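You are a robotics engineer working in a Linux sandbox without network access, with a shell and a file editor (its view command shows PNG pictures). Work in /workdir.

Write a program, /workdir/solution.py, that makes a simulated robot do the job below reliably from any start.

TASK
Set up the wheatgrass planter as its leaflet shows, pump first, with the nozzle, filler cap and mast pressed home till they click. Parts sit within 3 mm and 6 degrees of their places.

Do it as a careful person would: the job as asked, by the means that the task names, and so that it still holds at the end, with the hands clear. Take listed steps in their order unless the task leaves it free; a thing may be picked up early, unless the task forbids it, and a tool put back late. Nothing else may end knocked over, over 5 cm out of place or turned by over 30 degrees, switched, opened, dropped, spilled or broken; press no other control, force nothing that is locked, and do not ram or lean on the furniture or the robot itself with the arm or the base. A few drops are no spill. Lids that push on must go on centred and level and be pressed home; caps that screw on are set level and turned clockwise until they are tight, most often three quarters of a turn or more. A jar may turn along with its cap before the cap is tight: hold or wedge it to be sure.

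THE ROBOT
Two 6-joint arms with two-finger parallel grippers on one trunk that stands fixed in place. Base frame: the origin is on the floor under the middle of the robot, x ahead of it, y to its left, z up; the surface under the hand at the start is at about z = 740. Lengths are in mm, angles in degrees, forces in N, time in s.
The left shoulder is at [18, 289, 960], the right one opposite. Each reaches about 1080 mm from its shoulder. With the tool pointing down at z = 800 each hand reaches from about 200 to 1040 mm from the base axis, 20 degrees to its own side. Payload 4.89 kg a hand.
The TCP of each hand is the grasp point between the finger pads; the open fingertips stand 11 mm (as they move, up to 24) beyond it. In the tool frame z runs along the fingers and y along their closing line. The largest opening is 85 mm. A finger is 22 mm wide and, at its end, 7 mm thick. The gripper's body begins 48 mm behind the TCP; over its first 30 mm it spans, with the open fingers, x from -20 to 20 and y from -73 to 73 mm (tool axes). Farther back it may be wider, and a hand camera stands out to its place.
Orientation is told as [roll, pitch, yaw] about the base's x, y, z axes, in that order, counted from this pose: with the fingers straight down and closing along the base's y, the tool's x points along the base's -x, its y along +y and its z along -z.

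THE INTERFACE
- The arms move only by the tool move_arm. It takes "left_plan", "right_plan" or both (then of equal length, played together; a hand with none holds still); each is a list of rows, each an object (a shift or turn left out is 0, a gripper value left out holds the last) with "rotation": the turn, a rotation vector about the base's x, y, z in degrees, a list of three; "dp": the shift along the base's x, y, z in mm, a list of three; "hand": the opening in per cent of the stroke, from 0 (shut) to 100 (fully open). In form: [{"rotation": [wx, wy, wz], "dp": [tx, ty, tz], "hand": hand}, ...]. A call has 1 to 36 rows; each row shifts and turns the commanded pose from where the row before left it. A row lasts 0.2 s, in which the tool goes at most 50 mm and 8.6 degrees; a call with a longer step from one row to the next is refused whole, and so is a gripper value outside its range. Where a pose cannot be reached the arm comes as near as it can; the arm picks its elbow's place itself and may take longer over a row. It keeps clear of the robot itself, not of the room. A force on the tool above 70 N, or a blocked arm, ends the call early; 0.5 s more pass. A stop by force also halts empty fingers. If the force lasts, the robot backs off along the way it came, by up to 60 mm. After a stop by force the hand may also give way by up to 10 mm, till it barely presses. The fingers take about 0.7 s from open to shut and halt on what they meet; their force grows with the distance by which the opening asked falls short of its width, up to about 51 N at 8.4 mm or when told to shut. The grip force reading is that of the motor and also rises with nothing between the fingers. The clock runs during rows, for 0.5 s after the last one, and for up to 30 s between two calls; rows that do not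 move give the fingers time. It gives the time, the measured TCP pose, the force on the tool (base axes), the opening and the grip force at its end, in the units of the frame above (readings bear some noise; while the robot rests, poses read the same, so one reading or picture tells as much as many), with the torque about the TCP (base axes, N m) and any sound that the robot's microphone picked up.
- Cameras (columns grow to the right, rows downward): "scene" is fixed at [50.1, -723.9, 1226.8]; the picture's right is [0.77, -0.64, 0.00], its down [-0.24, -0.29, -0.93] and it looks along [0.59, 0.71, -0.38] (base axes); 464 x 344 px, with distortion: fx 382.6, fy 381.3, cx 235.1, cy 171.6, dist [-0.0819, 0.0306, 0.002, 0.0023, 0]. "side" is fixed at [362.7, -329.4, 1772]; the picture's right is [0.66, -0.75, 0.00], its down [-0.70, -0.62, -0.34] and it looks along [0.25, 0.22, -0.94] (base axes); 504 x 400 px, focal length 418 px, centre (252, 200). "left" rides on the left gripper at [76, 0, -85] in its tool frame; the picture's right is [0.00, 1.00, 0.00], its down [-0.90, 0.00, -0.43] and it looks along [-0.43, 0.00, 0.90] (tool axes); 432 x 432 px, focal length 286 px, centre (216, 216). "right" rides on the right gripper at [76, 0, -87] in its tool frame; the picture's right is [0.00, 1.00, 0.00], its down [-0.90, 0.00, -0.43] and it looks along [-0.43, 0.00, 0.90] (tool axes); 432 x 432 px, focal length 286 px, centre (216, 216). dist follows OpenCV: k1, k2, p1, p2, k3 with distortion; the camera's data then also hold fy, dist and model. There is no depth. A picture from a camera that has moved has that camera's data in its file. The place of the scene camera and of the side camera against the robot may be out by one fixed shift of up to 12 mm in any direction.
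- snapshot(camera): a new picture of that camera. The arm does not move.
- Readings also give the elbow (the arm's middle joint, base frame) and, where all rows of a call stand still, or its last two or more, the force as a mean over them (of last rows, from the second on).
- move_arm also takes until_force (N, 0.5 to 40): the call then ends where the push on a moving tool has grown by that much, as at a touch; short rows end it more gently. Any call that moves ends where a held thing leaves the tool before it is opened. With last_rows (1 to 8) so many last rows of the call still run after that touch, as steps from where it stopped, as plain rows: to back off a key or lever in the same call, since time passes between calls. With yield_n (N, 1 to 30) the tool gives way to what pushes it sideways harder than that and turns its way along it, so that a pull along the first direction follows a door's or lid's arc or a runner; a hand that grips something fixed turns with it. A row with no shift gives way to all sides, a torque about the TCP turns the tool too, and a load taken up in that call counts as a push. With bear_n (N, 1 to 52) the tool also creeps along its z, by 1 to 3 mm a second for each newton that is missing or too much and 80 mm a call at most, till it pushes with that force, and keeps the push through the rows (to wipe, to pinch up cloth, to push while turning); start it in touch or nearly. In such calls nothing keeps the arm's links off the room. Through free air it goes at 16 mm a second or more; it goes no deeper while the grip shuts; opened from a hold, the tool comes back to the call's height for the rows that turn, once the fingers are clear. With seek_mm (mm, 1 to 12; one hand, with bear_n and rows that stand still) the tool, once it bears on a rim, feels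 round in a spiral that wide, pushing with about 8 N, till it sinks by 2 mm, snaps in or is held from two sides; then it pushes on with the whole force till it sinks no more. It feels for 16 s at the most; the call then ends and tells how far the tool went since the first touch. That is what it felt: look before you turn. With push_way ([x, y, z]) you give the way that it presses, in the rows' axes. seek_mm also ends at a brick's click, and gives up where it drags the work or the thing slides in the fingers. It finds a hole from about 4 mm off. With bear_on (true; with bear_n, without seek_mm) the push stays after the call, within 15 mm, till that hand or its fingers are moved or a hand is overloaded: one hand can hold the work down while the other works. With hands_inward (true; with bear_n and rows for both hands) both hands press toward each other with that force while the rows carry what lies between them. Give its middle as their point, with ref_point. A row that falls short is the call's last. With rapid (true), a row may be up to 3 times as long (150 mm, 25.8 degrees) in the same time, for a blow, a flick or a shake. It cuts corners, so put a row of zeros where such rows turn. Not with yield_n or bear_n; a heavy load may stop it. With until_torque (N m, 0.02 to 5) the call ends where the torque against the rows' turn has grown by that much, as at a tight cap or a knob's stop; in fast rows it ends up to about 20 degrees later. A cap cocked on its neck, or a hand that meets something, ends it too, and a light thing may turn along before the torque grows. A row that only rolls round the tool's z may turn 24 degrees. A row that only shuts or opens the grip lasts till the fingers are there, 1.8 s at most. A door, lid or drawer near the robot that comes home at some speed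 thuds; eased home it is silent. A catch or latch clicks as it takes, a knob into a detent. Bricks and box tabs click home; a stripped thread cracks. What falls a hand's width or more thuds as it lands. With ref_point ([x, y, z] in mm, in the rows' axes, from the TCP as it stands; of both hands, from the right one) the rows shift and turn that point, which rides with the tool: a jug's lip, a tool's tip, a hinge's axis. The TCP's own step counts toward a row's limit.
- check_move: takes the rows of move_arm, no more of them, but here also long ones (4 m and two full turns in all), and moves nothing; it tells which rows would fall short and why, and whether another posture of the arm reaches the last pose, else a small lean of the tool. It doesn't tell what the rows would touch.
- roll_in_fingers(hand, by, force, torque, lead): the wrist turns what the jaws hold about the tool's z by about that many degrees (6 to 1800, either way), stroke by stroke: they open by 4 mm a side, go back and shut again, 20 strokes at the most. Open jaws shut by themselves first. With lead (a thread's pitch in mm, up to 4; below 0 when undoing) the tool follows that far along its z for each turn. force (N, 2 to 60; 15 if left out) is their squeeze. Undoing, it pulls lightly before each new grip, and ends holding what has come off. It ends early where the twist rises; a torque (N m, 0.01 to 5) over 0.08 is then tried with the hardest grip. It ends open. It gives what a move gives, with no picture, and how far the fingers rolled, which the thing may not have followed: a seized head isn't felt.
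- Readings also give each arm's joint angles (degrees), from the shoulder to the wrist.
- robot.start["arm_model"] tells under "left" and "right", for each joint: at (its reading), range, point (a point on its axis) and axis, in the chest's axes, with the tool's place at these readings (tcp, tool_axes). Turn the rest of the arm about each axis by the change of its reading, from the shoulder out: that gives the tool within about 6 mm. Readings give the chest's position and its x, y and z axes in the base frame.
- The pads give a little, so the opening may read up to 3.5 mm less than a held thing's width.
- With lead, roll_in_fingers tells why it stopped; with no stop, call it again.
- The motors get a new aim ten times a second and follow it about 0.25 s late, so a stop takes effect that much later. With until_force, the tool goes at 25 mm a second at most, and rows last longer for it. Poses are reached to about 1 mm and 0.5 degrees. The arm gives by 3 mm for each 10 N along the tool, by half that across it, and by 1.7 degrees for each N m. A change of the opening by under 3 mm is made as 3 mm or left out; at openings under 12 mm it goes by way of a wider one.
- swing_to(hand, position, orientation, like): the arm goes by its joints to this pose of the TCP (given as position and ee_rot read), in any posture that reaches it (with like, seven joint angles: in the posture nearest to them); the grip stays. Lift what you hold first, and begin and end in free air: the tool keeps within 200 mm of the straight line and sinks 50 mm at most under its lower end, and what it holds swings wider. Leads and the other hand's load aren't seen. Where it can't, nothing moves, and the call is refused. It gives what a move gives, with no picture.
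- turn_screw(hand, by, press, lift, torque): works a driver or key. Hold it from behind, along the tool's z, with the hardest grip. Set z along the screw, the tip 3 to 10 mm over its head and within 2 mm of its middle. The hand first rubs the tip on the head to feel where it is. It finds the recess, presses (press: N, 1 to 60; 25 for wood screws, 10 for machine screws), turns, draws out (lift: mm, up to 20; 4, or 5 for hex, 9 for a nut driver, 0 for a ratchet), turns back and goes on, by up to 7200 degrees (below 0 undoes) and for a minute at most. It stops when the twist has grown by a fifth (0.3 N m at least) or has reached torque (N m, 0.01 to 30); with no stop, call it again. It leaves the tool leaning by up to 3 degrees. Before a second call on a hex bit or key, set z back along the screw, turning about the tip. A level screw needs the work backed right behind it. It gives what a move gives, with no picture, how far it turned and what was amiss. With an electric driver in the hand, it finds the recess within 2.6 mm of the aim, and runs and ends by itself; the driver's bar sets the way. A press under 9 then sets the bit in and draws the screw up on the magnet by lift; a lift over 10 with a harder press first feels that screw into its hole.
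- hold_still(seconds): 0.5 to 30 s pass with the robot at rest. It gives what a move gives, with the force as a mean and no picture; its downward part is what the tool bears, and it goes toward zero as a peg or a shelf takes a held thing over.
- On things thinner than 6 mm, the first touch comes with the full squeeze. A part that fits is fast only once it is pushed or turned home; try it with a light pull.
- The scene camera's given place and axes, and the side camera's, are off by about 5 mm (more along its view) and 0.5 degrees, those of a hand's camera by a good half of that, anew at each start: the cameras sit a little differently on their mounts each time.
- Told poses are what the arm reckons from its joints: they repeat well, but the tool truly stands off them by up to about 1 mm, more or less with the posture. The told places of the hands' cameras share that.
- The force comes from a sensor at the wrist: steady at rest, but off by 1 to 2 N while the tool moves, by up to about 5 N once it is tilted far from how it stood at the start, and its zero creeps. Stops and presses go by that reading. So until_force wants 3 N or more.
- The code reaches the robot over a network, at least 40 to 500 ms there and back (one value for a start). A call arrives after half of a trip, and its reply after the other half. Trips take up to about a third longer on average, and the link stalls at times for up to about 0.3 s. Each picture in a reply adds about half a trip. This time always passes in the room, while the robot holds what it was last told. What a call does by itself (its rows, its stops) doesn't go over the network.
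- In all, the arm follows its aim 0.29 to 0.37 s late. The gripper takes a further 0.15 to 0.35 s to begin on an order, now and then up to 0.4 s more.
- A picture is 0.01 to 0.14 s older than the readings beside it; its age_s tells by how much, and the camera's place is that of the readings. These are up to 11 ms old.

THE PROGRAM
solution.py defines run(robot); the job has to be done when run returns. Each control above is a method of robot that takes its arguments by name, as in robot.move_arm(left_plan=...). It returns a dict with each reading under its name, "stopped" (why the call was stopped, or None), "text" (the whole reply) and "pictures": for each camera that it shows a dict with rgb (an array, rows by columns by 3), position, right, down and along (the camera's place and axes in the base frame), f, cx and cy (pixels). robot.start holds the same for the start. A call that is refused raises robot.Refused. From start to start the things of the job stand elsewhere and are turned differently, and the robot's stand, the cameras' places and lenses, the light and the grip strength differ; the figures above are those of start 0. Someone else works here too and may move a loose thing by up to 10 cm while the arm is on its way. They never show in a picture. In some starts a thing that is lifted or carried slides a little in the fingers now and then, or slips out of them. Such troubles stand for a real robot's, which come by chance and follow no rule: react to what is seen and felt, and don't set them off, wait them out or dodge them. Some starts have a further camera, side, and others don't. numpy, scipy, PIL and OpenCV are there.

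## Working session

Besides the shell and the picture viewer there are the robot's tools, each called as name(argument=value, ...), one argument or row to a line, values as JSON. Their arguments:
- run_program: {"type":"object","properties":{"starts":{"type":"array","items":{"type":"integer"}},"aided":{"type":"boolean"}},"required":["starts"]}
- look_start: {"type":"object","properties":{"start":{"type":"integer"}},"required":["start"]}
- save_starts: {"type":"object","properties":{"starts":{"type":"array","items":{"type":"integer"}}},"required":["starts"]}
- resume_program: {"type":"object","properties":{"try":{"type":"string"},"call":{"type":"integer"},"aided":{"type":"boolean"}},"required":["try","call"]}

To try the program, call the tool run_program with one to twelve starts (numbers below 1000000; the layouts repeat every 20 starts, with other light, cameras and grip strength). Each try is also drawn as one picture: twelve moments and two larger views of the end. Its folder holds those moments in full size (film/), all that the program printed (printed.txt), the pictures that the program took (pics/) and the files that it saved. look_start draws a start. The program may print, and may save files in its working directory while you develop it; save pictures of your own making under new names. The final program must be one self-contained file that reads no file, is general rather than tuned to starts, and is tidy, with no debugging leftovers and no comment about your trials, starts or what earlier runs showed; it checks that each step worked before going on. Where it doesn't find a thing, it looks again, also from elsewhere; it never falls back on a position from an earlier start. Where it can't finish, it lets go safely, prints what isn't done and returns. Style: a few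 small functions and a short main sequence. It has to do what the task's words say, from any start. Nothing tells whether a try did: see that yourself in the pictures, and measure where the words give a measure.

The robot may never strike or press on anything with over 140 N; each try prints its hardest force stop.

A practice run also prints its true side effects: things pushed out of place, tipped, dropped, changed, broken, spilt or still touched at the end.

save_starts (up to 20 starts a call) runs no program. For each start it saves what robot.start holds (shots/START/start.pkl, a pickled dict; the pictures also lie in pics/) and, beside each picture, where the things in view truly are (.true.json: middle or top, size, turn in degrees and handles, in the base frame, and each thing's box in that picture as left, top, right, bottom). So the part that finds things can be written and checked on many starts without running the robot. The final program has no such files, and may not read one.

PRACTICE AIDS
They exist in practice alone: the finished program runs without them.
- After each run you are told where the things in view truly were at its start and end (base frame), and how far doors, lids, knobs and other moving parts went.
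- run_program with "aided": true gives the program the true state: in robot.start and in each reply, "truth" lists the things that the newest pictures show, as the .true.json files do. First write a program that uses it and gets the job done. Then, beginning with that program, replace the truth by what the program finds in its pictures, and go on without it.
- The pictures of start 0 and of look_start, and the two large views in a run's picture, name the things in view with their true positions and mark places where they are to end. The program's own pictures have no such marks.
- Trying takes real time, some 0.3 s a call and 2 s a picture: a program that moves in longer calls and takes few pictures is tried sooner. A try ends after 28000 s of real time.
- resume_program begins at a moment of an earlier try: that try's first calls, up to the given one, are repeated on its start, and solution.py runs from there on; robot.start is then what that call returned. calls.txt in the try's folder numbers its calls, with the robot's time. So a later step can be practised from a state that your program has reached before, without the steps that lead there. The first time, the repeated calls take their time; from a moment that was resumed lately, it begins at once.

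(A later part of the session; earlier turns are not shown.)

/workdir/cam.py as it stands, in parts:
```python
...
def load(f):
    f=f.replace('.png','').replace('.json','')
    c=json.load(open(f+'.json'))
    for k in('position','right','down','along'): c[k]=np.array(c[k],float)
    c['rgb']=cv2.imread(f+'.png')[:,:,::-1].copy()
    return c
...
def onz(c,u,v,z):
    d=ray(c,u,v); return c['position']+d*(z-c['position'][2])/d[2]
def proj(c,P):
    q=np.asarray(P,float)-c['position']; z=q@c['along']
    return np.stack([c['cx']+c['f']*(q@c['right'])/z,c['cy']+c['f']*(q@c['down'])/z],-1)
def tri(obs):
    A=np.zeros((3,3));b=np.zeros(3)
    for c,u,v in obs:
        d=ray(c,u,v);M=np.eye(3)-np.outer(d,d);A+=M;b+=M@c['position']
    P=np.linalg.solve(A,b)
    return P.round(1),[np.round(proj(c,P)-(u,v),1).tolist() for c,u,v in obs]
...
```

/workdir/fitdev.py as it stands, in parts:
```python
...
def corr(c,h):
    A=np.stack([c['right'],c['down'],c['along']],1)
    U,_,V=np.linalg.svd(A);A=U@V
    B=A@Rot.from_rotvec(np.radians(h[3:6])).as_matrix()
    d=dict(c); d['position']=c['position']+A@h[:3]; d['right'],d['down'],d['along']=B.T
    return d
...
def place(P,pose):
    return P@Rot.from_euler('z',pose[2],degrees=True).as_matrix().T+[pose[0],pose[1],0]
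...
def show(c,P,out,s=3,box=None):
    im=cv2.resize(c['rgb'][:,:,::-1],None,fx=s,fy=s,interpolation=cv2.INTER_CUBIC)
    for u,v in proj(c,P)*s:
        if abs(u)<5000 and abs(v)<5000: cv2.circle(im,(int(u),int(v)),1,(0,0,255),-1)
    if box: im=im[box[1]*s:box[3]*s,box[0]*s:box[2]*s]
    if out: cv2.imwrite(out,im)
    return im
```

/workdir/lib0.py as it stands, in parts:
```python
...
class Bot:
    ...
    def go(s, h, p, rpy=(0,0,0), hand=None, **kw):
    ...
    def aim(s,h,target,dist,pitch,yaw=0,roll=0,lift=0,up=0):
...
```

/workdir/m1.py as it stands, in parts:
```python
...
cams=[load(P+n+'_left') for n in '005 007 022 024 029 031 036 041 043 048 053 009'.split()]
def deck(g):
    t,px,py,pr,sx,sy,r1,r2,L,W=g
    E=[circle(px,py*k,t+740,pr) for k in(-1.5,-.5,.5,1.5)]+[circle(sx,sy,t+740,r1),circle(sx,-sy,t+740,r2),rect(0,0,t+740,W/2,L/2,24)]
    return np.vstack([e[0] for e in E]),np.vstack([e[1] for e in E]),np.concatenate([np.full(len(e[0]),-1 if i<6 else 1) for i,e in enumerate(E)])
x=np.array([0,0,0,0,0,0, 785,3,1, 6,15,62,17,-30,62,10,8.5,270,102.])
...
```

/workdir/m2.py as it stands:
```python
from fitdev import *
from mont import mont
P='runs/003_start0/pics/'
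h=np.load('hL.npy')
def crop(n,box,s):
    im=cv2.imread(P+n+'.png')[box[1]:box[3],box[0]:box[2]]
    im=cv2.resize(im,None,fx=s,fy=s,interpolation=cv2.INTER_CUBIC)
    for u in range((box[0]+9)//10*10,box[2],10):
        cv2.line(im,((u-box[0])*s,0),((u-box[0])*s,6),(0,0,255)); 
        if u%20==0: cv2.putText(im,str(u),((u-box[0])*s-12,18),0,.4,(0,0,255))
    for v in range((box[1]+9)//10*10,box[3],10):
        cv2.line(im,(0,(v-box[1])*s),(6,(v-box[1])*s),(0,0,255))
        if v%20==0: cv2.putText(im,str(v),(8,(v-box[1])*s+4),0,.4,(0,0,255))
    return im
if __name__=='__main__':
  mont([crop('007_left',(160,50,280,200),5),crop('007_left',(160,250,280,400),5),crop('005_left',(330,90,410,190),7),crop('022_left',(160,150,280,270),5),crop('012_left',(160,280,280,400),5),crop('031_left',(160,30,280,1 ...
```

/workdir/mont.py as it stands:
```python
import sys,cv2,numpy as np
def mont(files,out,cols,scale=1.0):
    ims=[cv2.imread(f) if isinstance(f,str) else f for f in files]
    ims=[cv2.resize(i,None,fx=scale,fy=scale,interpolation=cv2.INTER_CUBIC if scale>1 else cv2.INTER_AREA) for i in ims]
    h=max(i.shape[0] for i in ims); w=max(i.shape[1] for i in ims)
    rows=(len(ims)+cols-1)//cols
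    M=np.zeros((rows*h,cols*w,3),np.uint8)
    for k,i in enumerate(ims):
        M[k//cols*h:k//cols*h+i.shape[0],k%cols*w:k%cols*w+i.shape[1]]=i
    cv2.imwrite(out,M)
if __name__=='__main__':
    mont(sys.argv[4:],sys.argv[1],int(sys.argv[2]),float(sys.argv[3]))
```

View /workdir/v/a.png

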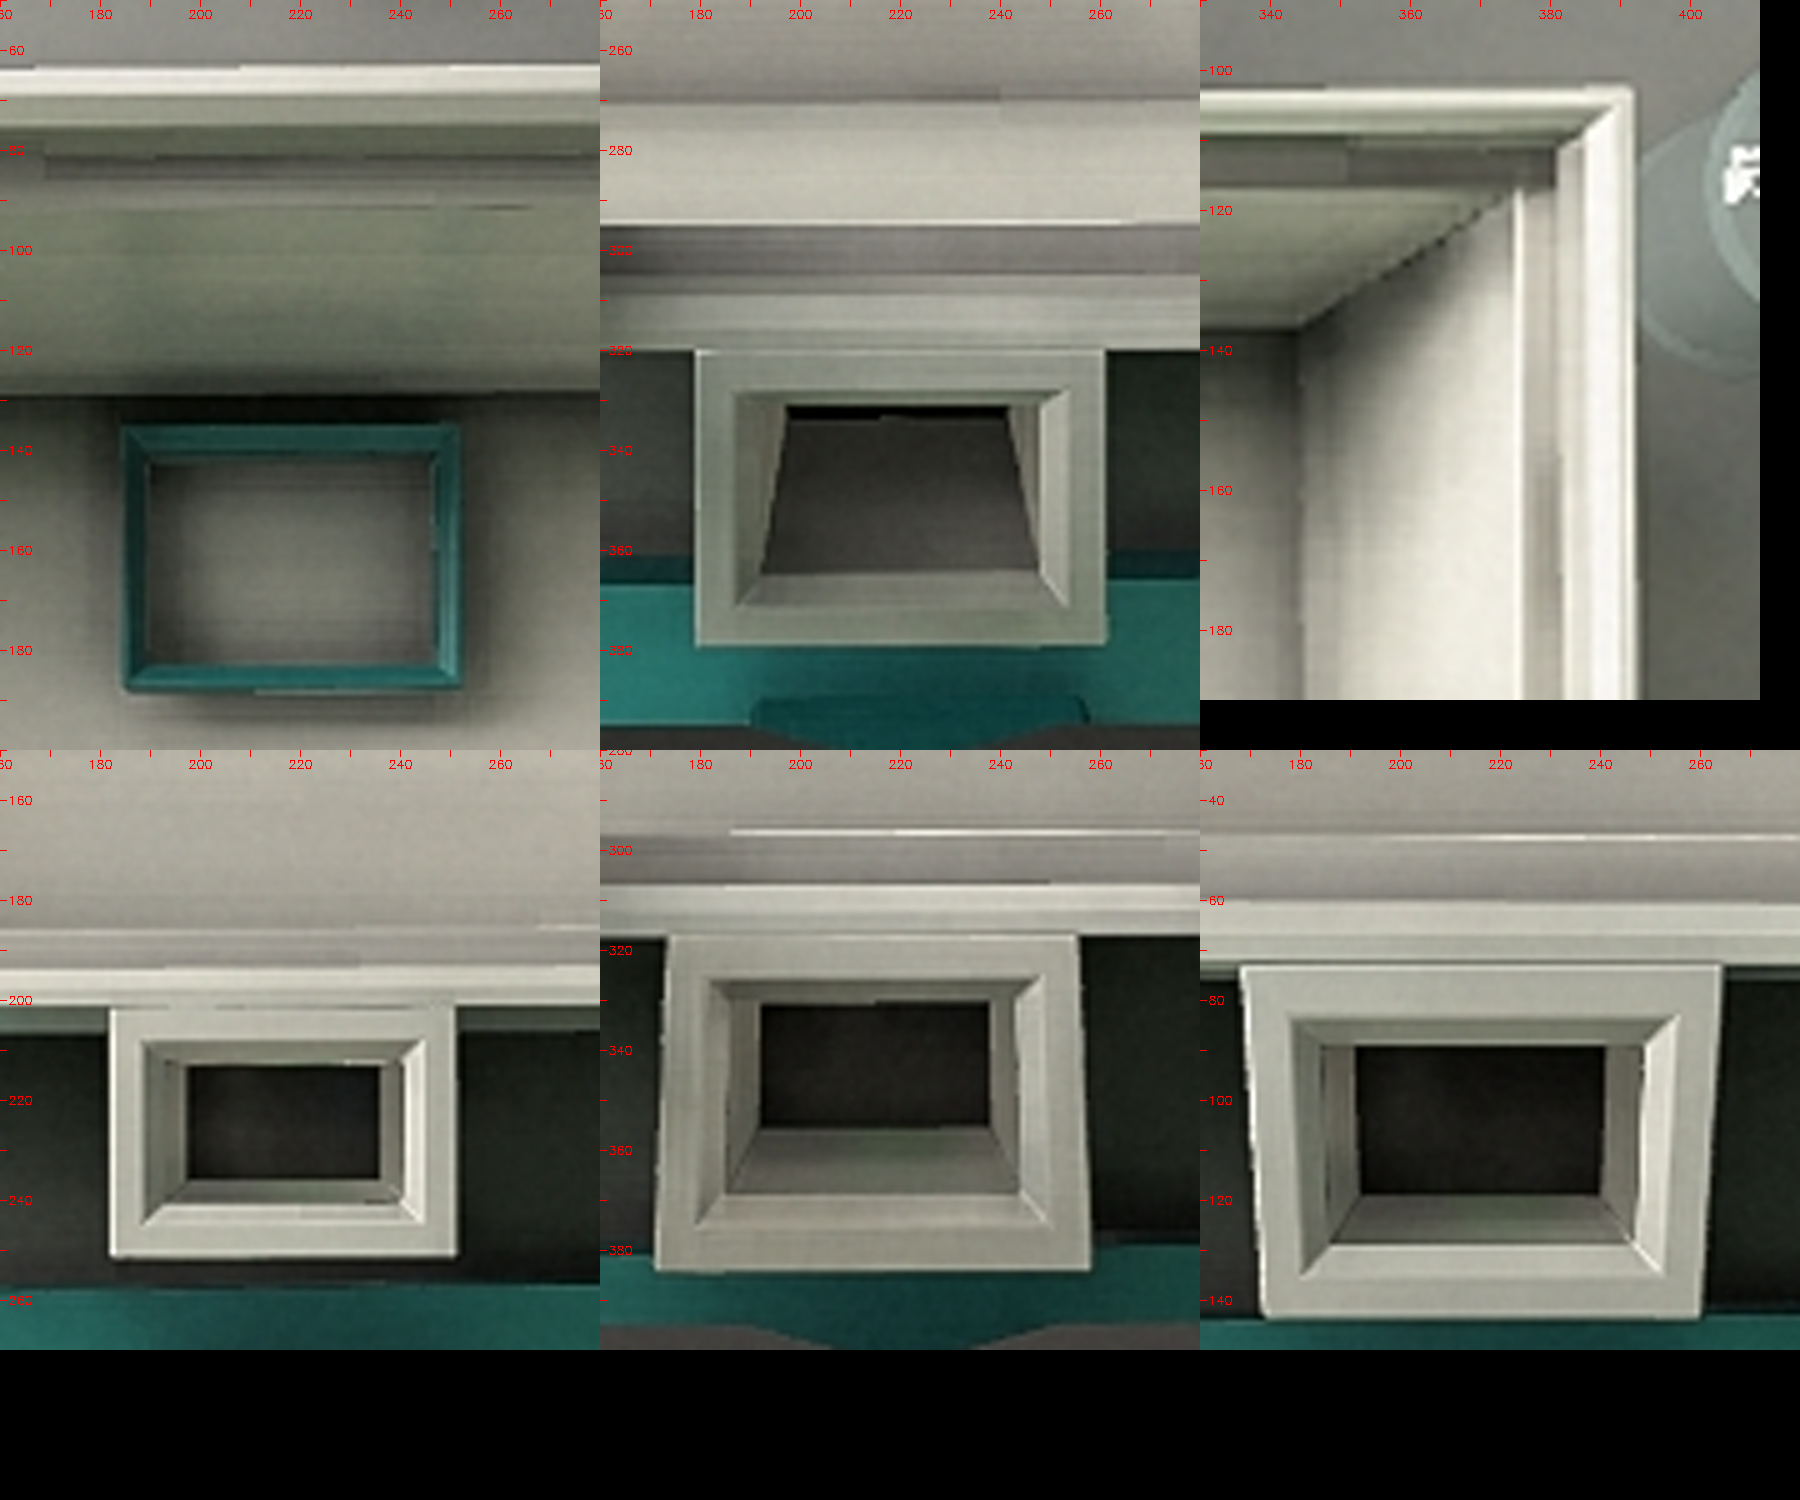

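```bash
cd /workdir; cat > m3.py <<'E'
from fitdev import *
P='runs/003_start0/pics/'
h=np.load('hL.npy')
C={n:corr(load(P+'%03d_left'%n),h) for n in (5,7,9,12,17,22,24,29,31,36,41,43,48,53,58,63,68,70)}
def T(name,*o): print(name,*tri([(C[n],u,v) for n,u,v in o]))
T('sock outer back -y',(7,179.2,379),(22,182,251.6),(12,171,384.4),(31,172.5,143.6))
T('sock outer back +y',(7,261.2,379),(22,251.4,251.4),(12,258.2,384),(31,260,143.4))
T('sock outer front -y',(7,179.2,320),(22,182,201.4),(12,174,317.2),(31,168,73.2))
T('sock outer front +y',(7,261,320),(22,251.4,201),(12,255.4,317),(31,264.4,72.8))
T('cham back -y',(7,187,371),(22,188.4,245),(12,179.6,375.6),(31,180.4,135.6))
T('cham back +y',(7,254,371),(22,245,245),(12,250,375.6),(31,252.8,135.4))
T('cham front -y',(7,187,328),(22,188.4,208),(12,182,326),(31,178,83.6))
T('cham front +y',(7,253.6,328),(22,245,207.6),(12,248,325.6),(31,255.6,83.2))
T('inner back -y',(7,192.2,364.6),(22,193,241),(12,185.4,368.8),(31,186.4,129))
T('inner back +y',(7,247.6,364.4),(22,241,241),(12,243.6,368.6),(31,246.6,129))
T('bottom back -y',(22,197.4,236),(12,192,356),(31,192,119))
T('bottom back +y',(22,236,236),(12,238,355.6),(31,240,119))
k=1944/1932/1.5
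m=lambda n,u,v,i:(n,(u-644*(i%3))*k,(v-644*(i//3))*k)
T('tank corner front+y',(5,392,102.4),m(36,241,101,0),m(53,709,679,4))
T('tank corner back+y',m(5,585,361,0),m(36,242,303,0),m(29,1218,1462,7),m(41,886,217,1))
T('tank corner back-y',m(5,62,365,0),m(29,713,1465,7))
T('tank corner front-y',m(5,60,156,0),m(48,182,1120,3))
T('floor front+y',(5,344.6,137),m(22,1874,744,5),m(12,579,897,3),m(7,1265,190,1))
T('floor front-y',m(5,132,206,0),m(22,1349,746,5),m(12,62,899,3),m(7,677,194,1))
T('ledge inner front+y',(5,375,117),m(36,228,120,0))
T('cradle f+y',(7,252,134.6),m(22,1656,750,5),m(12,366,902,3),m(17,891,1004,4)if 0 else m(5,356,210,0))
T('cradle f-y',(7,184,135),m(22,1565,751,5),m(12,274,903,3),m(5,291,211,0))
T('cradle b-y',(7,184.6,188.4),m(22,1566,820,5),m(5,291,262,0),m(9,1560,300,2))
for z in (746,748,750,752):print(z,onz(C[7],184,135,z).round(1),onz(C[7],252.5,188,z).round(1),onz(C[7],190,143,z).round(1),onz(C[7],246.6,183,z).round(1))
print('ledge',[ (v,z,onz(C[7],216,v,z)[0].round(1)) for v,z in((63.5,810),(69,810),(75,806),(81.5,800),(91.5,800),(295,800),(305,800),(309,806),(316,810),(320,810))])
print('cam',C[7]['position'],C[5]['position'])
# hood
T('hood sock',m(58,1580,1026,5),m(63,268,1605,6),m(36,419,421,0))
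T('hood sock',m(58,1641,1026,5),m(63,271,1649,6),m(36,419,470,0))
T('hood sock',m(58,1580,984,5),m(63,313,1605,6),m(36,456,421,0))
T('hood sock',m(58,1641,984,5),m(63,314,1649,6),m(36,456,470,0))
T('hood hole',m(58,1591,1016,5),m(63,279,1615,6),m(36,429,430,0))
T('hood hole',m(58,1631,996,5),m(63,303,1641,6),m(36,447,462,0))
T('hood neck',m(58,1585,935,5),m(63,362,1598,6))
T('hood neck',m(58,1636,935,5),m(63,360,1638,6))
for z in (752,754,756,758): print(z,[onz(C[58],*m(58,u,v,5)[1:],z).round(1).tolist() for u,v in((1370,880),(1851,880),(1610,838),(1610,935))])
E
python3 m3.py
```

```text
sock outer back -y [728.9 -22.8 773.4] [[-1.6, 1.5], [-0.0, 3.0], [0.9, -4.6], [1.0, -1.0]]
sock outer back +y [728.7  23.  773.8] [[-2.4, 1.4], [1.6, 2.9], [1.3, -4.7], [-0.7, -0.9]]
sock outer front -y [695.8 -23.  771.6] [[-1.7, 1.0], [-0.0, 2.3], [0.7, -4.0], [1.5, 0.5]]
sock outer front +y [695.7  23.2 772.4] [[-2.4, 1.0], [1.5, 2.2], [1.2, -4.3], [-0.7, 0.7]]
cham back -y [724.8 -18.6 772.6] [[-1.8, 1.5], [0.3, 3.2], [0.9, -4.8], [0.8, -1.0]]
cham back +y [724.8  19.1 772.8] [[-2.5, 1.5], [1.7, 3.1], [1.3, -5.0], [-0.8, -0.8]]
cham front -y [700.4 -18.4 771.9] [[-1.6, 1.1], [0.4, 2.5], [0.3, -4.3], [1.1, 0.2]]
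cham front +y [700.2  19.  772.8] [[-2.4, 1.1], [1.4, 2.4], [1.4, -4.5], [-1.0, 0.3]]
inner back -y [722.1 -15.7 770.6] [[-1.6, 1.2], [0.4, 2.7], [1.0, -4.5], [0.4, -0.4]]
inner back +y [722.1  16.  770.4] [[-1.9, 1.2], [0.7, 2.6], [1.5, -4.5], [-0.5, -0.3]]
bottom back -y [716.3 -12.1 781. ] [[0.4, -0.2], [-0.2, -0.4], [-0.2, 0.6]]
bottom back +y [716.4  11.7 779.6] [[0.0, -0.2], [0.1, -0.3], [-0.1, 0.6]]
tank corner front+y [577.3 138.9 805.6] [[-5.1, 12.3], [0.0, -5.9], [-1.3, -5.7]]
tank corner back+y [692.  140.2 809.8] [[0.2, 14.6], [-0.2, -7.0], [1.1, -5.1], [0.3, -3.0]]
tank corner back-y [ 687.1 -178.   744.1] [[1.1, 0.1], [-1.1, -0.2]]
tank corner front-y [ 590.5 -126.   826. ] [[4.9, 20.2], [-8.7, 2.6]]
floor front+y [569.3 157.  703.3] [[5.4, 1.8], [0.0, -2.7], [-3.7, -3.5], [-5.0, 4.6]]
floor front-y [ 569.9 -154.8  704.7] [[-6.0, 2.4], [1.9, -2.3], [5.3, -3.6], [1.9, 3.9]]
ledge inner front+y [583.4 130.5 799.1] [[-2.8, 7.7], [0.5, -7.7]]
cradle f+y [566.3  29.4 685.9] [[-1.4, 0.4], [0.8, 0.6], [-0.5, -0.8], [0.8, -0.0]]
cradle f-y [567.3 -28.3 687.5] [[-0.1, 0.9], [1.1, 0.4], [2.5, -1.1], [-2.7, 0.0]]
cradle b-y [621.  -22.8 736.8] [[-0.5, 5.8], [0.9, -8.9], [-1.0, 4.6], [0.8, -4.0]]
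746 [582.7 -21.6 746. ] [617.8  23.3 746. ] [588.  -17.7 746. ] [614.5  19.5 746. ]
748 [583.3 -21.4 748. ] [618.   23.1 748. ] [588.5 -17.5 748. ] [614.7  19.3 748. ]
750 [583.8 -21.2 750. ] [618.1  22.8 750. ] [589.  -17.3 750. ] [614.9  19.  750. ]
752 [584.4 -21.  752. ] [618.3  22.6 752. ] [589.5 -17.2 752. ] [615.1  18.8 752. ]
ledge [(63.5, 810, np.float64(569.5)), (69, 810, np.float64(571.9)), (75, 806, np.float64(572.6)), (81.5, 800, np.float64(572.7)), (91.5, 800, np.float64(577.4)), (295, 800, np.float64(673.0)), (305, 800, np.float64(677.7)), (309, 806, np.float64(677.6)), (316, 810, np.float64(679.4)), (320, 810, np.float64(681.1))]
cam [ 6.34986070e+02 -3.48371463e-01  9.34550571e+02] [ 6.58851642e+02 -2.72390471e-01  1.03735609e+03]
hood sock [779.  253.5 759.4] [[-1.1, 1.0], [-2.5, -4.5], [2.5, 3.6]]
hood sock [809.7 253.  756.8] [[0.8, 0.7], [-1.3, -1.4], [1.4, 0.4]]
hood sock [778.2 275.4 762.9] [[-2.9, 0.3], [-0.1, -2.8], [0.5, 3.7]]
hood sock [808.2 275.3 760.6] [[-0.4, -0.3], [0.1, 0.2], [-0.2, 0.2]]
hood hole [784.2 259.  761.1] [[-1.4, 0.9], [-1.3, -3.5], [1.7, 3.2]]
hood hole [803.4 269.7 760. ] [[-0.7, -0.7], [-0.5, -0.1], [-0.0, 0.6]]
hood neck [782.1 297.6 755.2] [[-0.1, -0.3], [-0.3, 0.1]]
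hood neck [806.1 297.7 755. ] [[-0.1, -0.4], [-0.4, 0.1]]
752 [[681.7, 322.4, 752.0], [906.1, 323.3, 752.0], [793.7, 341.7, 752.0], [793.9, 297.1, 752.0]]
754 [[682.8, 322.4, 754.0], [905.0, 323.2, 754.0], [793.7, 341.5, 754.0], [793.9, 297.3, 754.0]]
756 [[683.9, 322.3, 756.0], [903.9, 323.2, 756.0], [793.8, 341.3, 756.0], [793.9, 297.5, 756.0]]
758 [[685.0, 322.3, 758.0], [902.8, 323.1, 758.0], [793.8, 341.0, 758.0], [793.9, 297.7, 758.0]]
```

```bash
cd /workdir; cat >> m1.py <<'E'
for k,c in enumerate(cams):
    ok,e,n=obs[k]; Q=place(deck(x[9:])[0],x[6:9]); rr=((proj(corr(c,x[:6]),Q[ok])-e)*n).sum(1)
    print(k,ok.sum(),np.median(abs(rr)).round(2),c['age_s'],c['position'],c['along'])
mont([show(corr(cams[k],x[:6]),place(deck(x[9:])[0],x[6:9]),None,1) for k in (0,1,2,4,6,11)],'v/a.png',3)
E
python3 m1.py | tail -12; head -30 runs/003_start0/printed.txt
```

```text
0 149 0.25 0.041 [6.5980e+02 2.0000e-01 1.0277e+03] [ 0.0017  0.0011 -1.    ]
1 3 0.75 0.04 [6.360e+02 1.000e-01 9.249e+02] [ 0.0086 -0.0016 -1.    ]
2 108 0.25 0.046 [7.054e+02 6.000e-01 9.486e+02] [ 0.     -0.0043 -1.    ]
3 155 0.25 0.045 [ 6.452e+02 -2.000e-01  9.261e+02] [ 4.282e-01 -1.000e-04 -9.037e-01]
4 286 0.25 0.018 [ 730.9    1.6 1047.7] [ 0.203  -0.003  -0.9792]
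5 237 0.25 0.021 [ 7.039e+02 -4.000e-01  9.203e+02] [ 0.4302  0.0059 -0.9027]
6 81 0.25 0.032 [ 710.2  185.5 1038.7] [-9.0e-04  1.3e-03 -1.0e+00]
7 154 0.25 0.043 [534.7 186.2 998. ] [ 0.8217  0.0013 -0.5699]
8 125 0.25 0.032 [547.9 186.  941.9] [ 0.7748  0.0009 -0.6322]
9 259 0.25 0.044 [ 681.4  349.8 1029. ] [ 0.1249 -0.703  -0.7002]
10 143 0.25 0.042 [ 790.4  306.3 1103.5] [ 0.0865 -0.0776 -0.9932]
11 49 0.24 0.03 [5.528e+02 1.000e-01 9.142e+02] [ 0.4292  0.0023 -0.9032]
left [ 546.2  124.5 1063.6] [0.0, 0.0, 0.1] -> [546.2, 124.6, 1063.6] [0.0, 0.0, 0.1] None 1.6
left [ 692.3    0.  1000. ] (0, 25.5, 0) -> [693.1, -0.2, 1000.2] [-0.1, 25.6, -0.2] None 3.8
left [692.3   0.  919. ] (0, 25.5, 0) -> [691.2, -0.1, 918.5] [0.0, 25.5, -0.1] None 5.3
left [666.5   0.  809.2] (0, 25.5, 0) -> [668.1, -0.5, 815.6] [-0.1, 25.1, -0.1] None 6.8
left [629.3   0.  835. ] (0, 0, 0) -> [628.1, 0.2, 828.7] [0.0, 0.1, 0.2] None 8.5
left [691.1   0.  814.1] (0, 45, 0) -> [687.2, 0.9, 818.7] [0.0, 42.8, 0.0] None 10.8
left [6.872e+02 9.000e-01 1.000e+03] [0.0, 42.8, 0.0] -> [686.2, 1.7, 839.1] [-0.4, 42.5, -0.3] None 11.9
left [ 634.     5.6 1000. ] (0, 0, -80) -> [634.4, 5.1, 1000.3] [-0.1, -0.1, -79.9] None 15.3
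left [634.    5.6 835. ] (0, 0, -80) -> [633.8, 5.9, 833.9] [-0.2, -0.1, -79.9] None 17.0
left [ 633.8    5.9 1000. ] [-0.2, -0.1, -79.9] -> [634.1, 5.9, 1000.0] [-0.1, -0.1, -79.9] None 18.9
left [ 736.5    0.  1000. ] (0, 25.5, 0) -> [719.2, 1.4, 999.9] [-2.3, 21.7, -13.4] None 21.7
left [736.5   0.  839.3] (0, 25.5, 0) -> [736.7, 0.0, 838.7] [-0.3, 25.5, -0.1] None 23.6
left [720.8   0.  840. ] (0, 0, 0) -> [720.6, -0.2, 840.7] [0.0, 0.2, 0.0] None 25.3
left [ 7.206e+02 -2.000e-01  9.500e+02] [0.0, 0.2, 0.0] -> [720.3, -0.1, 949.8] [0.0, 0.2, -0.1] None 26.9
left [839.4   0.  950. ] (0, 25.5, 0) -> [783.9, 1.0, 949.2] [0.2, 13.4, -0.1] None 28.3
left [839.4   0.  869.1] (0, 25.5, 0) -> [783.9, 1.2, 946.9] [-0.2, 13.8, -0.2] None 29.3
left [779.3   0.  835. ] (0, 0, 0) -> [779.3, 0.1, 835.1] [0.2, 0.1, 0.3] None 31.1
left [7.793e+02 1.000e-01 1.020e+03] [0.2, 0.1, 0.3] -> [779.5, 0.2, 1019.8] [0.2, 0.0, 0.3] None 33.0
left [ 741.5  186.  1020. ] (0, 25.5, 0) -> [741.7, 186.2, 1020.1] [0.0, 25.5, -0.2] None 34.9
left [741.5 186.  929.3] (0, 25.5, 0) -> [741.5, 185.4, 929.2] [0.1, 25.6, 0.2] None 36.3
left [ 741.5  185.4 1020. ] [0.1, 25.6, 0.2] -> [742.1, 185.5, 1020.3] [0.0, 25.3, 0.2] None 37.8
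left [ 642.6  186.  1020. ] (0, -30, 0) -> [642.2, 186.2, 1020.2] [0.0, -29.8, 0.0] None 40.0
left [642.6 186.  962.3] (0, -30, 0) -> [642.6, 186.1, 962.1] [0.1, -29.8, 0.0] None 41.2
left [652.7 186.  897.7] (0, -25, 0) -> [652.6, 186.0, 897.2] [0.0, -25.3, 0.0] None 42.5
left [ 652.6  186.  1020. ] [0.0, -25.3, 0.0] -> [652.3, 186.4, 1020.1] [0.0, -25.3, 0.0] None 44.2
left [ 698.5  251.1 1020. ] (0, -20, -80) -> [698.9, 251.2, 1020.4] [-0.4, -20.0, -80.0] None 47.2
left [698.5 251.1 975.3] (0, -20, -80) -> [698.8, 250.5, 975.2] [0.2, -20.1, -80.3] None 48.4
left [ 698.8  250.5 1020. ] [0.2, -20.1, -80.3] -> [698.6, 250.8, 1019.9] [0.2, -20.1, -80.2] None 49.7
left [ 854.3  298.  1020. ] (0, 25.5, 0) -> [827.0, 289.7, 1019.3] [-4.5, 18.4, -14.4] None 52.7
left [854.3 298.  928.9] (0, 25.5, 0) -> [830.8, 292.4, 997.9] [-3.8, 19.8, -11.2] None 53.6
```

View /workdir/v/a.png

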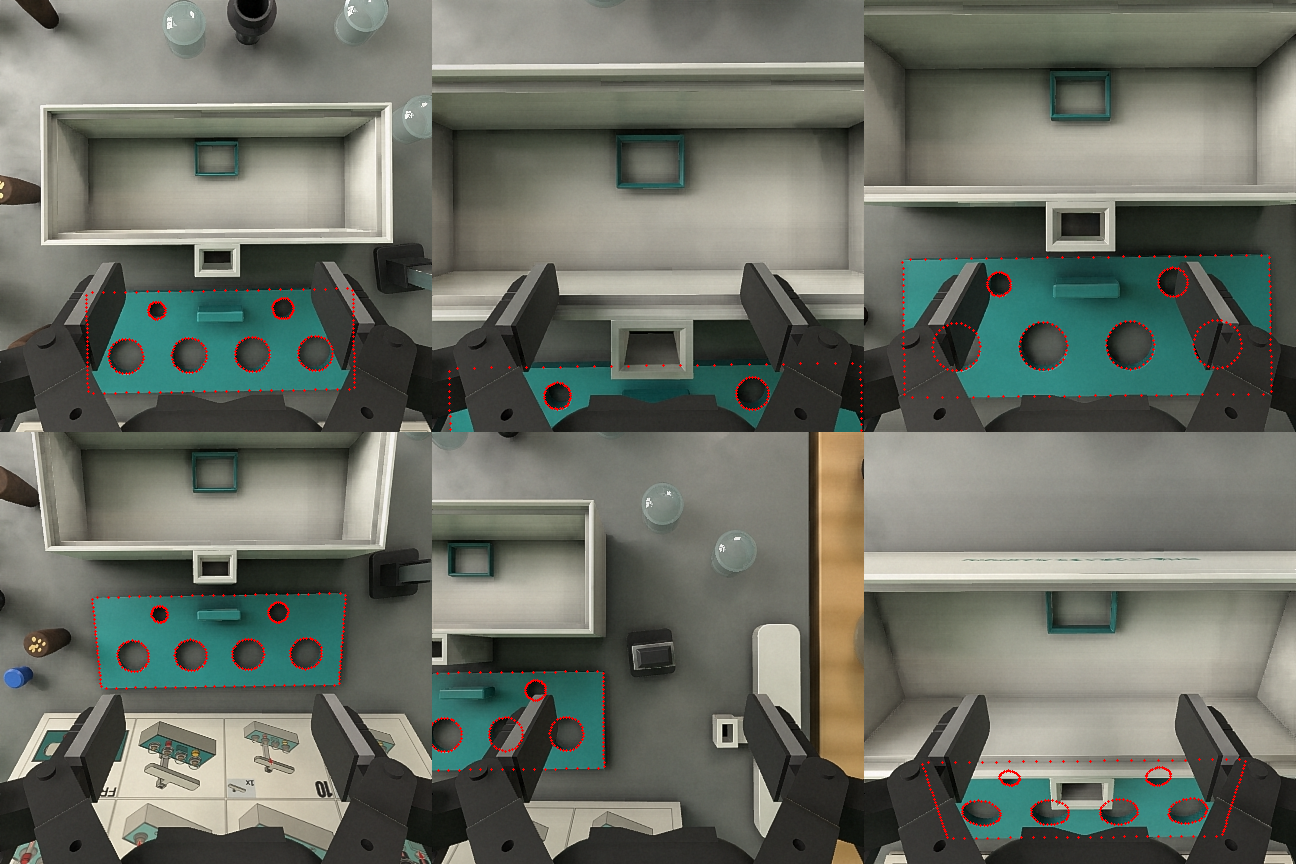

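```bash
cd /workdir; cat > m3.py <<'E'
from fitdev import *
P='runs/003_start0/pics/'
h=np.load('hL.npy')
C={n:corr(load(P+'%03d_left'%n),h) for n in (5,7,9,12,17,22,24,29,31,36,41,43,48,53,58,63,68,70)}
def T(name,*o): print(name,*tri([(C[n],u,v) for n,u,v in o]))
k=1944/1932/1.5
m=lambda n,u,v,i:(n,(u-644*(i%3))*k,(v-644*(i//3))*k)
T('sock outer back -y',(22,182,251.6),(31,172.5,143.6),m(24,271,1671,6),m(29,933,1513,7))
T('sock outer back +y',(22,251.4,251.4),(31,260,143.4),m(24,376,1671,6),m(29,996,1513,7))
T('sock outer front -y',(22,182,201.4),(31,168,73.2),m(24,268,1603,6))
T('sock outer front +y',(22,251.4,201),(31,264.4,72.8),m(24,379,1603,6))
T('tank corner front+y',m(36,241,101,0),m(53,709,679,4))
T('tank corner back+y',m(36,242,305,0),m(29,1218,1462,7),m(41,886,217,1),m(43,1516,306,2),m(48,290,952,3))
T('tank corner back-y',m(29,713,1465,7),m(48,265,1121,3))
T('floor front+y',m(22,1874,744,5),m(29,1166,1313,7))
T('floor front-y',m(22,1349,746,5),m(29,765,1314,7))
T('cradle b+y',m(22,1656,820,5),m(24,382,1386,6),m(36,92,212,0))
T('cradle b-y',m(22,1566,820,5),m(24,264,1386,6),m(36,23,212,0))
def Z(name,n,z,*uv): print(name,z,[onz(C[n],u,v,z)[:2].round(1).tolist() for u,v in uv])
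for z in (808,810,812):
    Z('sock',22,z,(182,251.6),(251.4,201),(188.4,245),(245,207.6))
    Z('inner',22,z-3,(193,241),(241,212.6))
    Z('tank',5,z,(392,102.4),m(5,585,361,0)[1:],m(5,62,365,0)[1:],m(5,60,156,0)[1:])
    Z('sock5',5,z,m(5,290,413,0)[1:],m(5,357,413,0)[1:],m(5,290,365,0)[1:])
for z in (744,746,748,750): 
    Z('cradle',5,z,m(5,291,211,0)[1:],m(5,356,262,0)[1:]); Z('floor',5,z,m(5,132,206,0)[1:],(344.6,137))
for z in (800,802,804): Z('ledge',5,z,(375,117),(381,111),(216,113))
E
python3 m3.py; python3 - <<'E'
import sys; sys.path.insert(0,'/workdir')
import os; os.chdir('/workdir')
from m2 import *
mont([crop('041_left',(170,80,270,270),4),crop('043_left',(170,130,270,360),4),crop('048_left',(170,110,270,280),4),crop('036_left',(180,180,260,260),6),crop('058_left',(180,180,260,270),6),crop('063_left',(170,180,260,260),6)],'v/a.png',3)
E
```

```text
sock outer back -y [722.5 -18.3 809.2] [[0.0, -0.2], [-0.3, 0.3], [0.5, -0.0], [-0.2, -0.0]]
sock outer back +y [722.5  17.8 809.4] [[-0.0, -0.1], [-0.3, 0.6], [-0.3, -0.1], [0.3, -0.2]]
sock outer front -y [696.4 -18.2 809.5] [[0.1, 0.0], [0.0, 0.0], [-0.1, 0.0]]
sock outer front +y [696.3  17.6 810.1] [[-0.3, -0.1], [-0.0, 0.2], [0.3, -0.0]]
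tank corner front+y [582.4 138.7 805. ] [[-0.1, 0.4], [-0.0, -0.3]]
tank corner back+y [696.3 139.9 808.2] [[-0.2, -3.1], [-0.9, 0.7], [0.9, -0.3], [0.6, -0.3], [1.9, 1.1]]
tank corner back-y [ 696.2 -139.8  809. ] [[0.2, 0.5], [-0.2, 0.0]]
floor front+y [593.9 131.6 744.8] [[0.2, 0.7], [-0.1, -0.6]]
floor front-y [ 595.9 -128.1  750.7] [[0.0, -0.1], [-0.0, 0.1]]
cradle b+y [631.5  22.6 747.4] [[0.7, -0.4], [-0.5, -1.2], [-0.1, 0.8]]
cradle b-y [632.4 -22.3 752.2] [[-0.5, -1.1], [0.2, 0.5], [0.4, 0.5]]
sock 808 [[722.7, -18.5], [696.3, 18.0], [719.3, -15.1], [699.7, 14.7]]
inner 805 [[717.4, -13.0], [702.3, 12.8]]
tank 808 [[568.4, 141.6], [680.5, 141.2], [680.9, -140.1], [568.5, -140.6]]
sock5 808 [[707.5, -17.7], [707.7, 18.3], [681.7, -17.5]]
sock 810 [[722.5, -18.3], [696.4, 17.8], [719.1, -14.9], [699.8, 14.5]]
inner 807 [[717.3, -12.8], [702.3, 12.6]]
tank 810 [[569.2, 140.4], [680.3, 140.0], [680.7, -138.9], [569.3, -139.4]]
sock5 810 [[707.1, -17.5], [707.3, 18.2], [681.5, -17.4]]
sock 812 [[722.2, -18.0], [696.5, 17.6], [718.9, -14.7], [699.8, 14.3]]
inner 809 [[717.1, -12.6], [702.3, 12.5]]
tank 812 [[569.9, 139.1], [680.1, 138.7], [680.5, -137.7], [570.0, -138.1]]
sock5 812 [[706.6, -17.4], [706.9, 18.0], [681.3, -17.2]]
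cradle 744 [[582.1, -21.0], [617.4, 23.5]]
floor 744 [[578.0, -130.4], [578.3, 132.3]]
cradle 746 [[582.6, -20.9], [617.7, 23.3]]
floor 746 [[578.5, -129.5], [578.9, 131.4]]
cradle 748 [[583.1, -20.7], [618.0, 23.2]]
floor 748 [[579.1, -128.6], [579.4, 130.5]]
cradle 750 [[583.6, -20.6], [618.3, 23.0]]
floor 750 [[579.6, -127.7], [580.0, 129.6]]
ledge 800 [[577.3, 132.4], [572.3, 137.4], [573.1, 0.4]]
ledge 802 [[577.9, 131.2], [573.0, 136.2], [573.9, 0.3]]
ledge 804 [[578.6, 130.1], [573.8, 135.1], [574.6, 0.3]]
```

View /workdir/v/a.png

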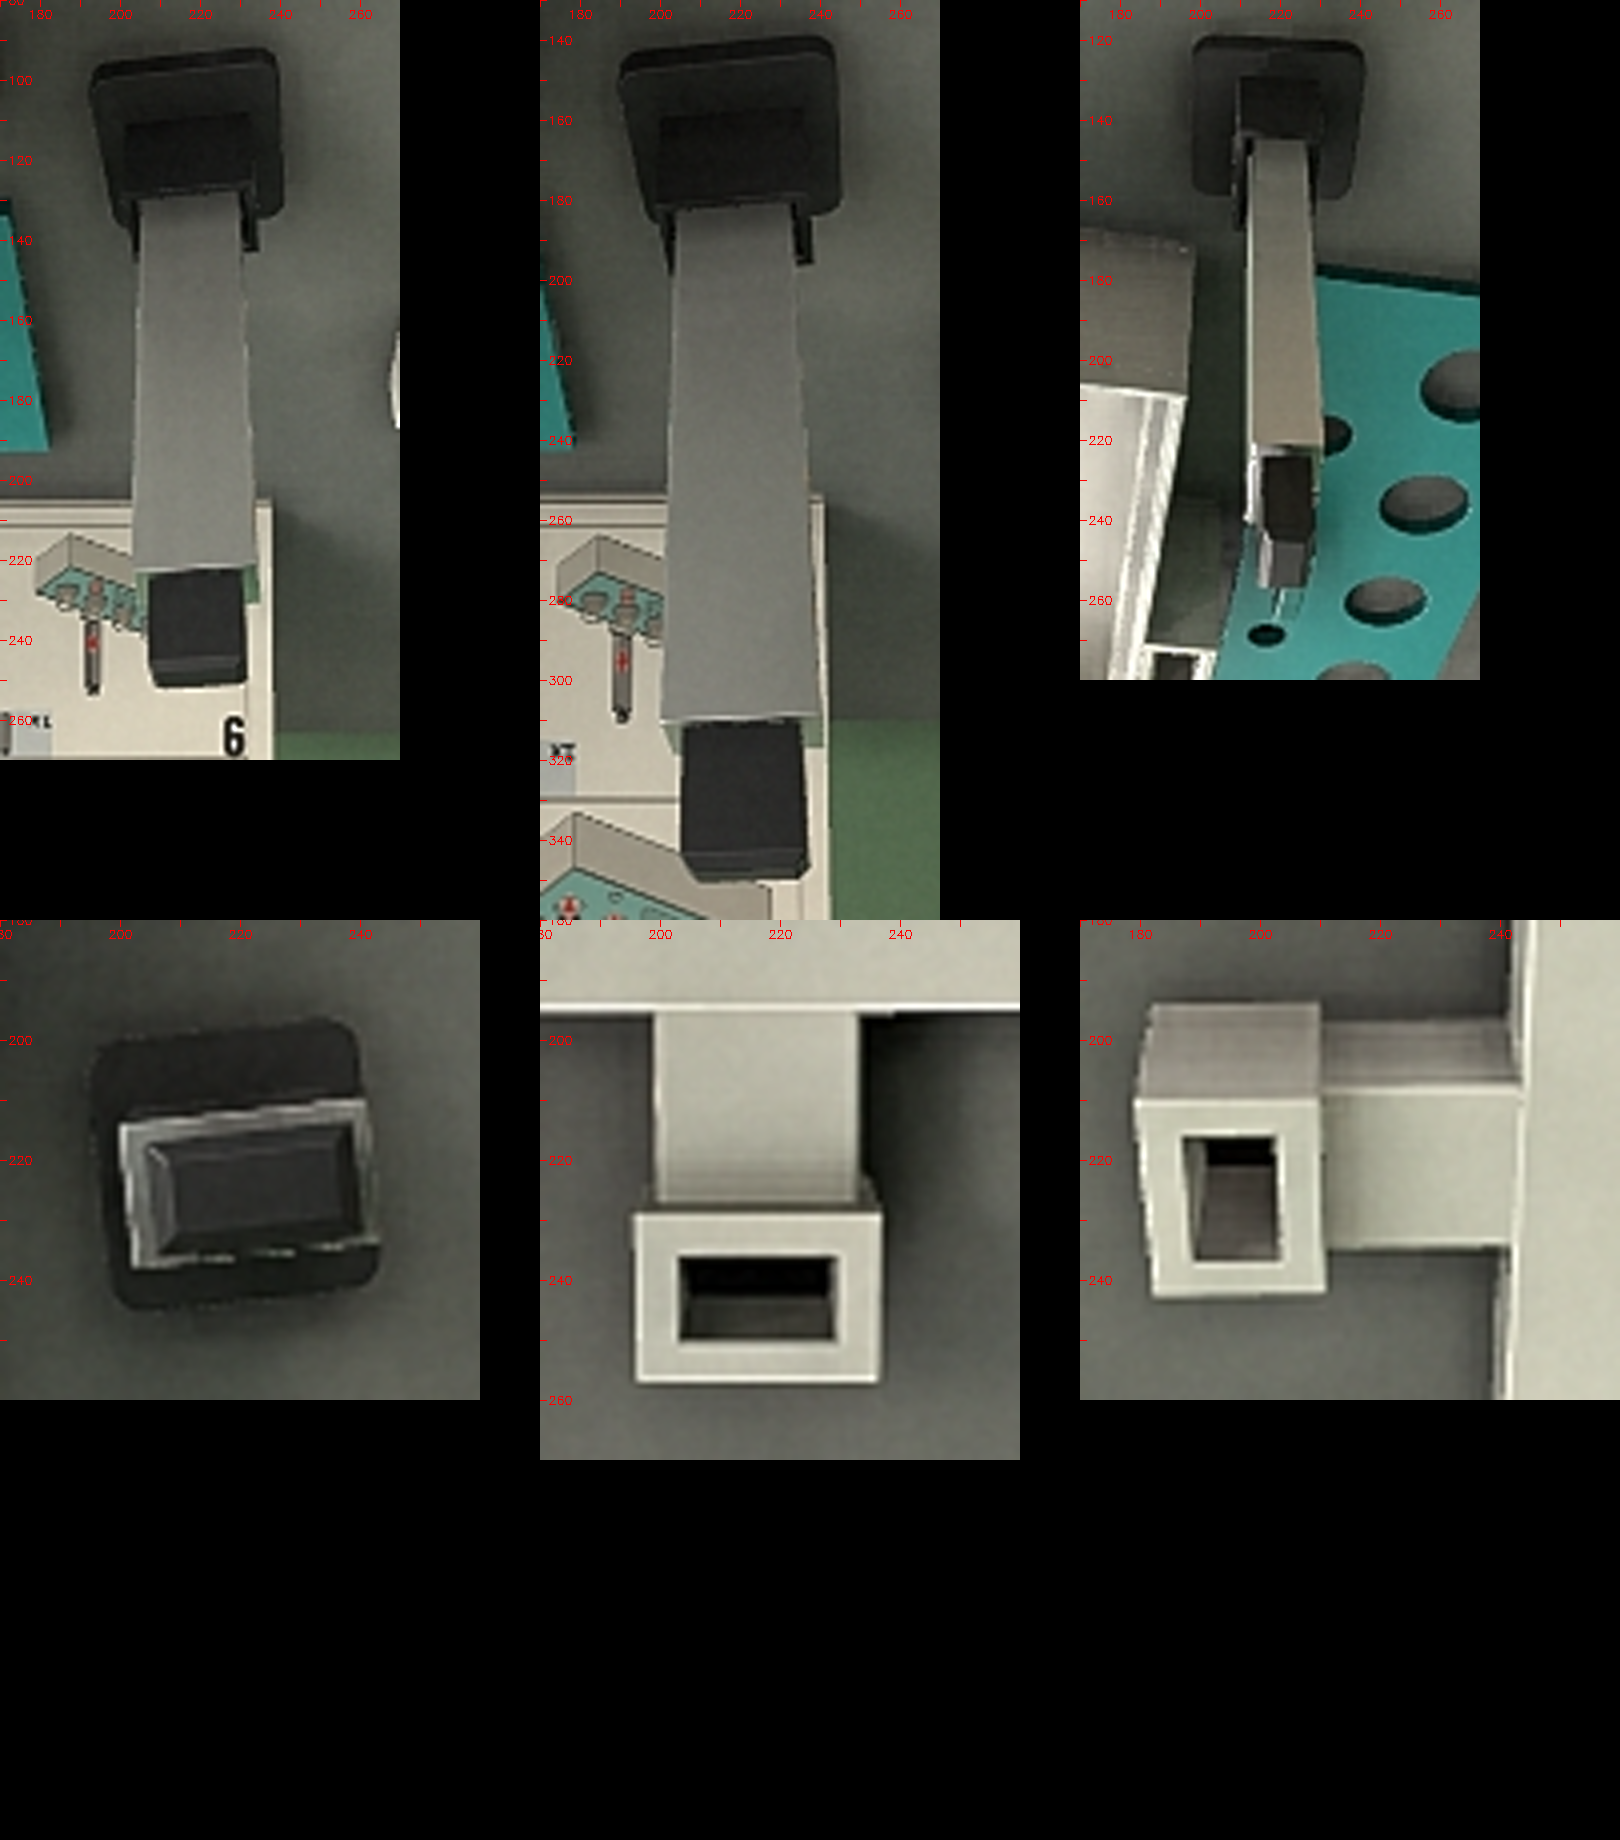

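```bash
cd /workdir
python3 - <<'E'
from fitdev import *
P='runs/003_start0/pics/'
h=np.load('hL.npy')
C={n:corr(load(P+'%03d_left'%n),h) for n in (29,36,41,43,48,53,58,63,68,70)}
C.update({n:load(P+'%03d_right'%n) for n in (76,79,83,86,91,93,98,100,105,107,112,114)})
def T(name,*o): print(name,*tri([(C[n],u,v) for n,u,v in o]))
T('mast shoulder f-y',(36,200,214),(41,203.5,222.5),(43,200.4,310.4))
T('mast shoulder f+y',(36,240.6,210),(41,234,221),(43,240,308),(48,212,221))
T('mast shoulder b+y',(36,242.6,234),(41,234.6,230.5),(43,241,316.5),(48,231,221))
T('tenon top',(36,222.5,224.4),(41,220,249),(43,222.5,347.5),(48,221,251))
T('sleeve top f+y',(41,233.5,126.5),(43,237,179.5),(48,209,143))
T('base centre',(36,219.5,220.5),(41,217,115),(43,218,163),(48,219.5,139))
T('hood sock',(58,196,257),(63,179,209.6))
T('hood sock',(58,237,257),(63,182,243))
T('hood sock',(58,196,228.6),(63,210,209.6))
T('hood sock',(58,237,228.6),(63,211,242.4))
T('hood hole',(58,203,250.4),(63,187,216))
T('hood hole',(58,229.4,236),(63,203.4,237))
T('hood neck',(58,199,196),(63,243.6,207.6))
T('hood neck',(58,233,196),(63,242.4,234.6))
m=lambda n,u,v,i:(n,(u-497*(i%4))/1.15,(v-497*(i//4))/1.15)
T('cap',m(76,193,213,0),m(83,1040,183,2),m(91,242,697,4),m(93,738,721,5))
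T('noz',m(76,366,225,0),m(83,1263,198,2),m(86,1739,250,3))
T('float top',m(98,1240,757,6),m(100,1737,785,7),m(76,313,37,0))
T('pump spigot',m(76,281,328,0),m(79,743,287,1),m(83,1153,333,2))
E
```

```text
mast shoulder f-y [707.5 176.1 882.4] [[0.4, -0.0], [-0.3, 0.2], [0.1, -0.2]]
mast shoulder f+y [704.8 199.3 882.6] [[-0.1, -0.8], [-0.1, -0.3], [-0.2, 0.6], [0.6, -0.3]]
mast shoulder b+y [719.1 200.7 882.2] [[0.3, -0.1], [0.2, -0.2], [-0.5, 0.1], [0.1, 0.1]]
tenon top [713.  188.6 902.2] [[0.3, -0.1], [-0.1, 0.1], [-0.6, 0.5], [-0.0, -0.6]]
sleeve top f+y [700.4 202.9 777.4] [[-0.0, -0.2], [0.2, 0.0], [0.1, 0.2]]
base centre [713.8 188.1 741. ] [[-0.8, 0.7], [0.6, -0.2], [0.5, 0.0], [-0.5, 0.2]]
hood sock [779.8 254.3 760.1] [[-0.1, -0.5], [-0.5, 0.2]]
hood sock [809.  254.3 760.3] [[-0.1, -0.3], [-0.2, 0.1]]
hood sock [780.  275.  760.2] [[-0.1, -0.6], [-0.6, 0.2]]
hood sock [808.5 275.2 760.5] [[-0.1, -0.6], [-0.5, 0.2]]
hood hole [784.8 259.3 760.6] [[-0.1, -0.6], [-0.6, 0.2]]
hood hole [803.3 269.8 760.6] [[-0.1, -0.5], [-0.5, 0.2]]
hood neck [781.8 297.6 755.5] [[-0.3, -1.0], [-1.1, 0.3]]
hood neck [805.6 297.8 755.6] [[-0.3, -1.2], [-1.1, 0.3]]
cap [ 815.8 -378.8  762.5] [[-0.5, 0.3], [0.2, -0.5], [0.1, 0.1], [0.7, 0.1]]
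noz [ 826.2 -221.   760.5] [[-0.2, 0.3], [0.2, -0.5], [-0.0, 0.1]]
float top [ 681.7 -279.   793.9] [[-0.8, -0.5], [-0.0, 0.1], [0.4, 0.2]]
pump spigot [ 918.5 -299.2  779.6] [[-0.2, 1.9], [0.6, 0.6], [0.1, -2.7]]
```

```bash
cd /workdir
cat lib0.py > solution.py; cat >> solution.py <<'E'

def grip(b,h,w,n=5):
    b.last=b.r.move_arm(**{h+'_plan':[dict(hand=w/.85)]+[{}]*2})
    print('grip',w,b.last[h+'_grip_width'],b.last[h+'_finger_force'],b.last['time'])

def run(robot):
    b = Bot(robot)
    b.go('left',[500,150,1020],(0,-64.5,-90))
    b.aim('left',[500,-150,930],190,-64.5,yaw=-90)
    for name,x,y,z,yaw,w,op in (('pump',916,-299,760,27,26,45),('noz',823,-221,757,-30,20,40),('cap',812.5,-378.8,760,90,29,45),('float',677,-279,788,0,23,42),('pot',445,-251,785,0,36,60),('pod',453,-172,782,0,25,45),('dome',474,-30,768,90,42,60)):
        if name=='dome':
            b.go('left',[500,150,1020],(0,-64.5,-90))
        b.go('right',[x,y,900],(0,0,yaw),hand=op/.85)
        b.go('right',[x,y,z],(0,0,yaw))
        robot.snapshot(camera='right')
        grip(b,'right',w-3)
        b.go('right',[x,y,900],(0,0,yaw))
        robot.snapshot(camera='right')
        b.go('right',[500,-150,950],(0,0,90))
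        if name=='dome':
            b.aim('left',[500,-150,930],190,-64.5,yaw=-90)
        robot.snapshot(camera='left')
        b.go('right',[500,-150,950],(0,-50,90))
        robot.snapshot(camera='left')
        if name=='pump':
            b.go('right',[500,-150,950],(0,0,90))
            b.go('right',[500,-150,950],(0,0,20))
            robot.snapshot(camera='left')
        if name=='dome':
            b.go('left',[500,150,1020],(0,-64.5,-90))
        b.go('right',[x,y,900],(0,0,yaw))
        b.go('right',[x,y,z+.5],(0,0,yaw))
        grip(b,'right',op)
        b.go('right',[x,y,900],(0,0,yaw))
E
```

```text
(no output)
```

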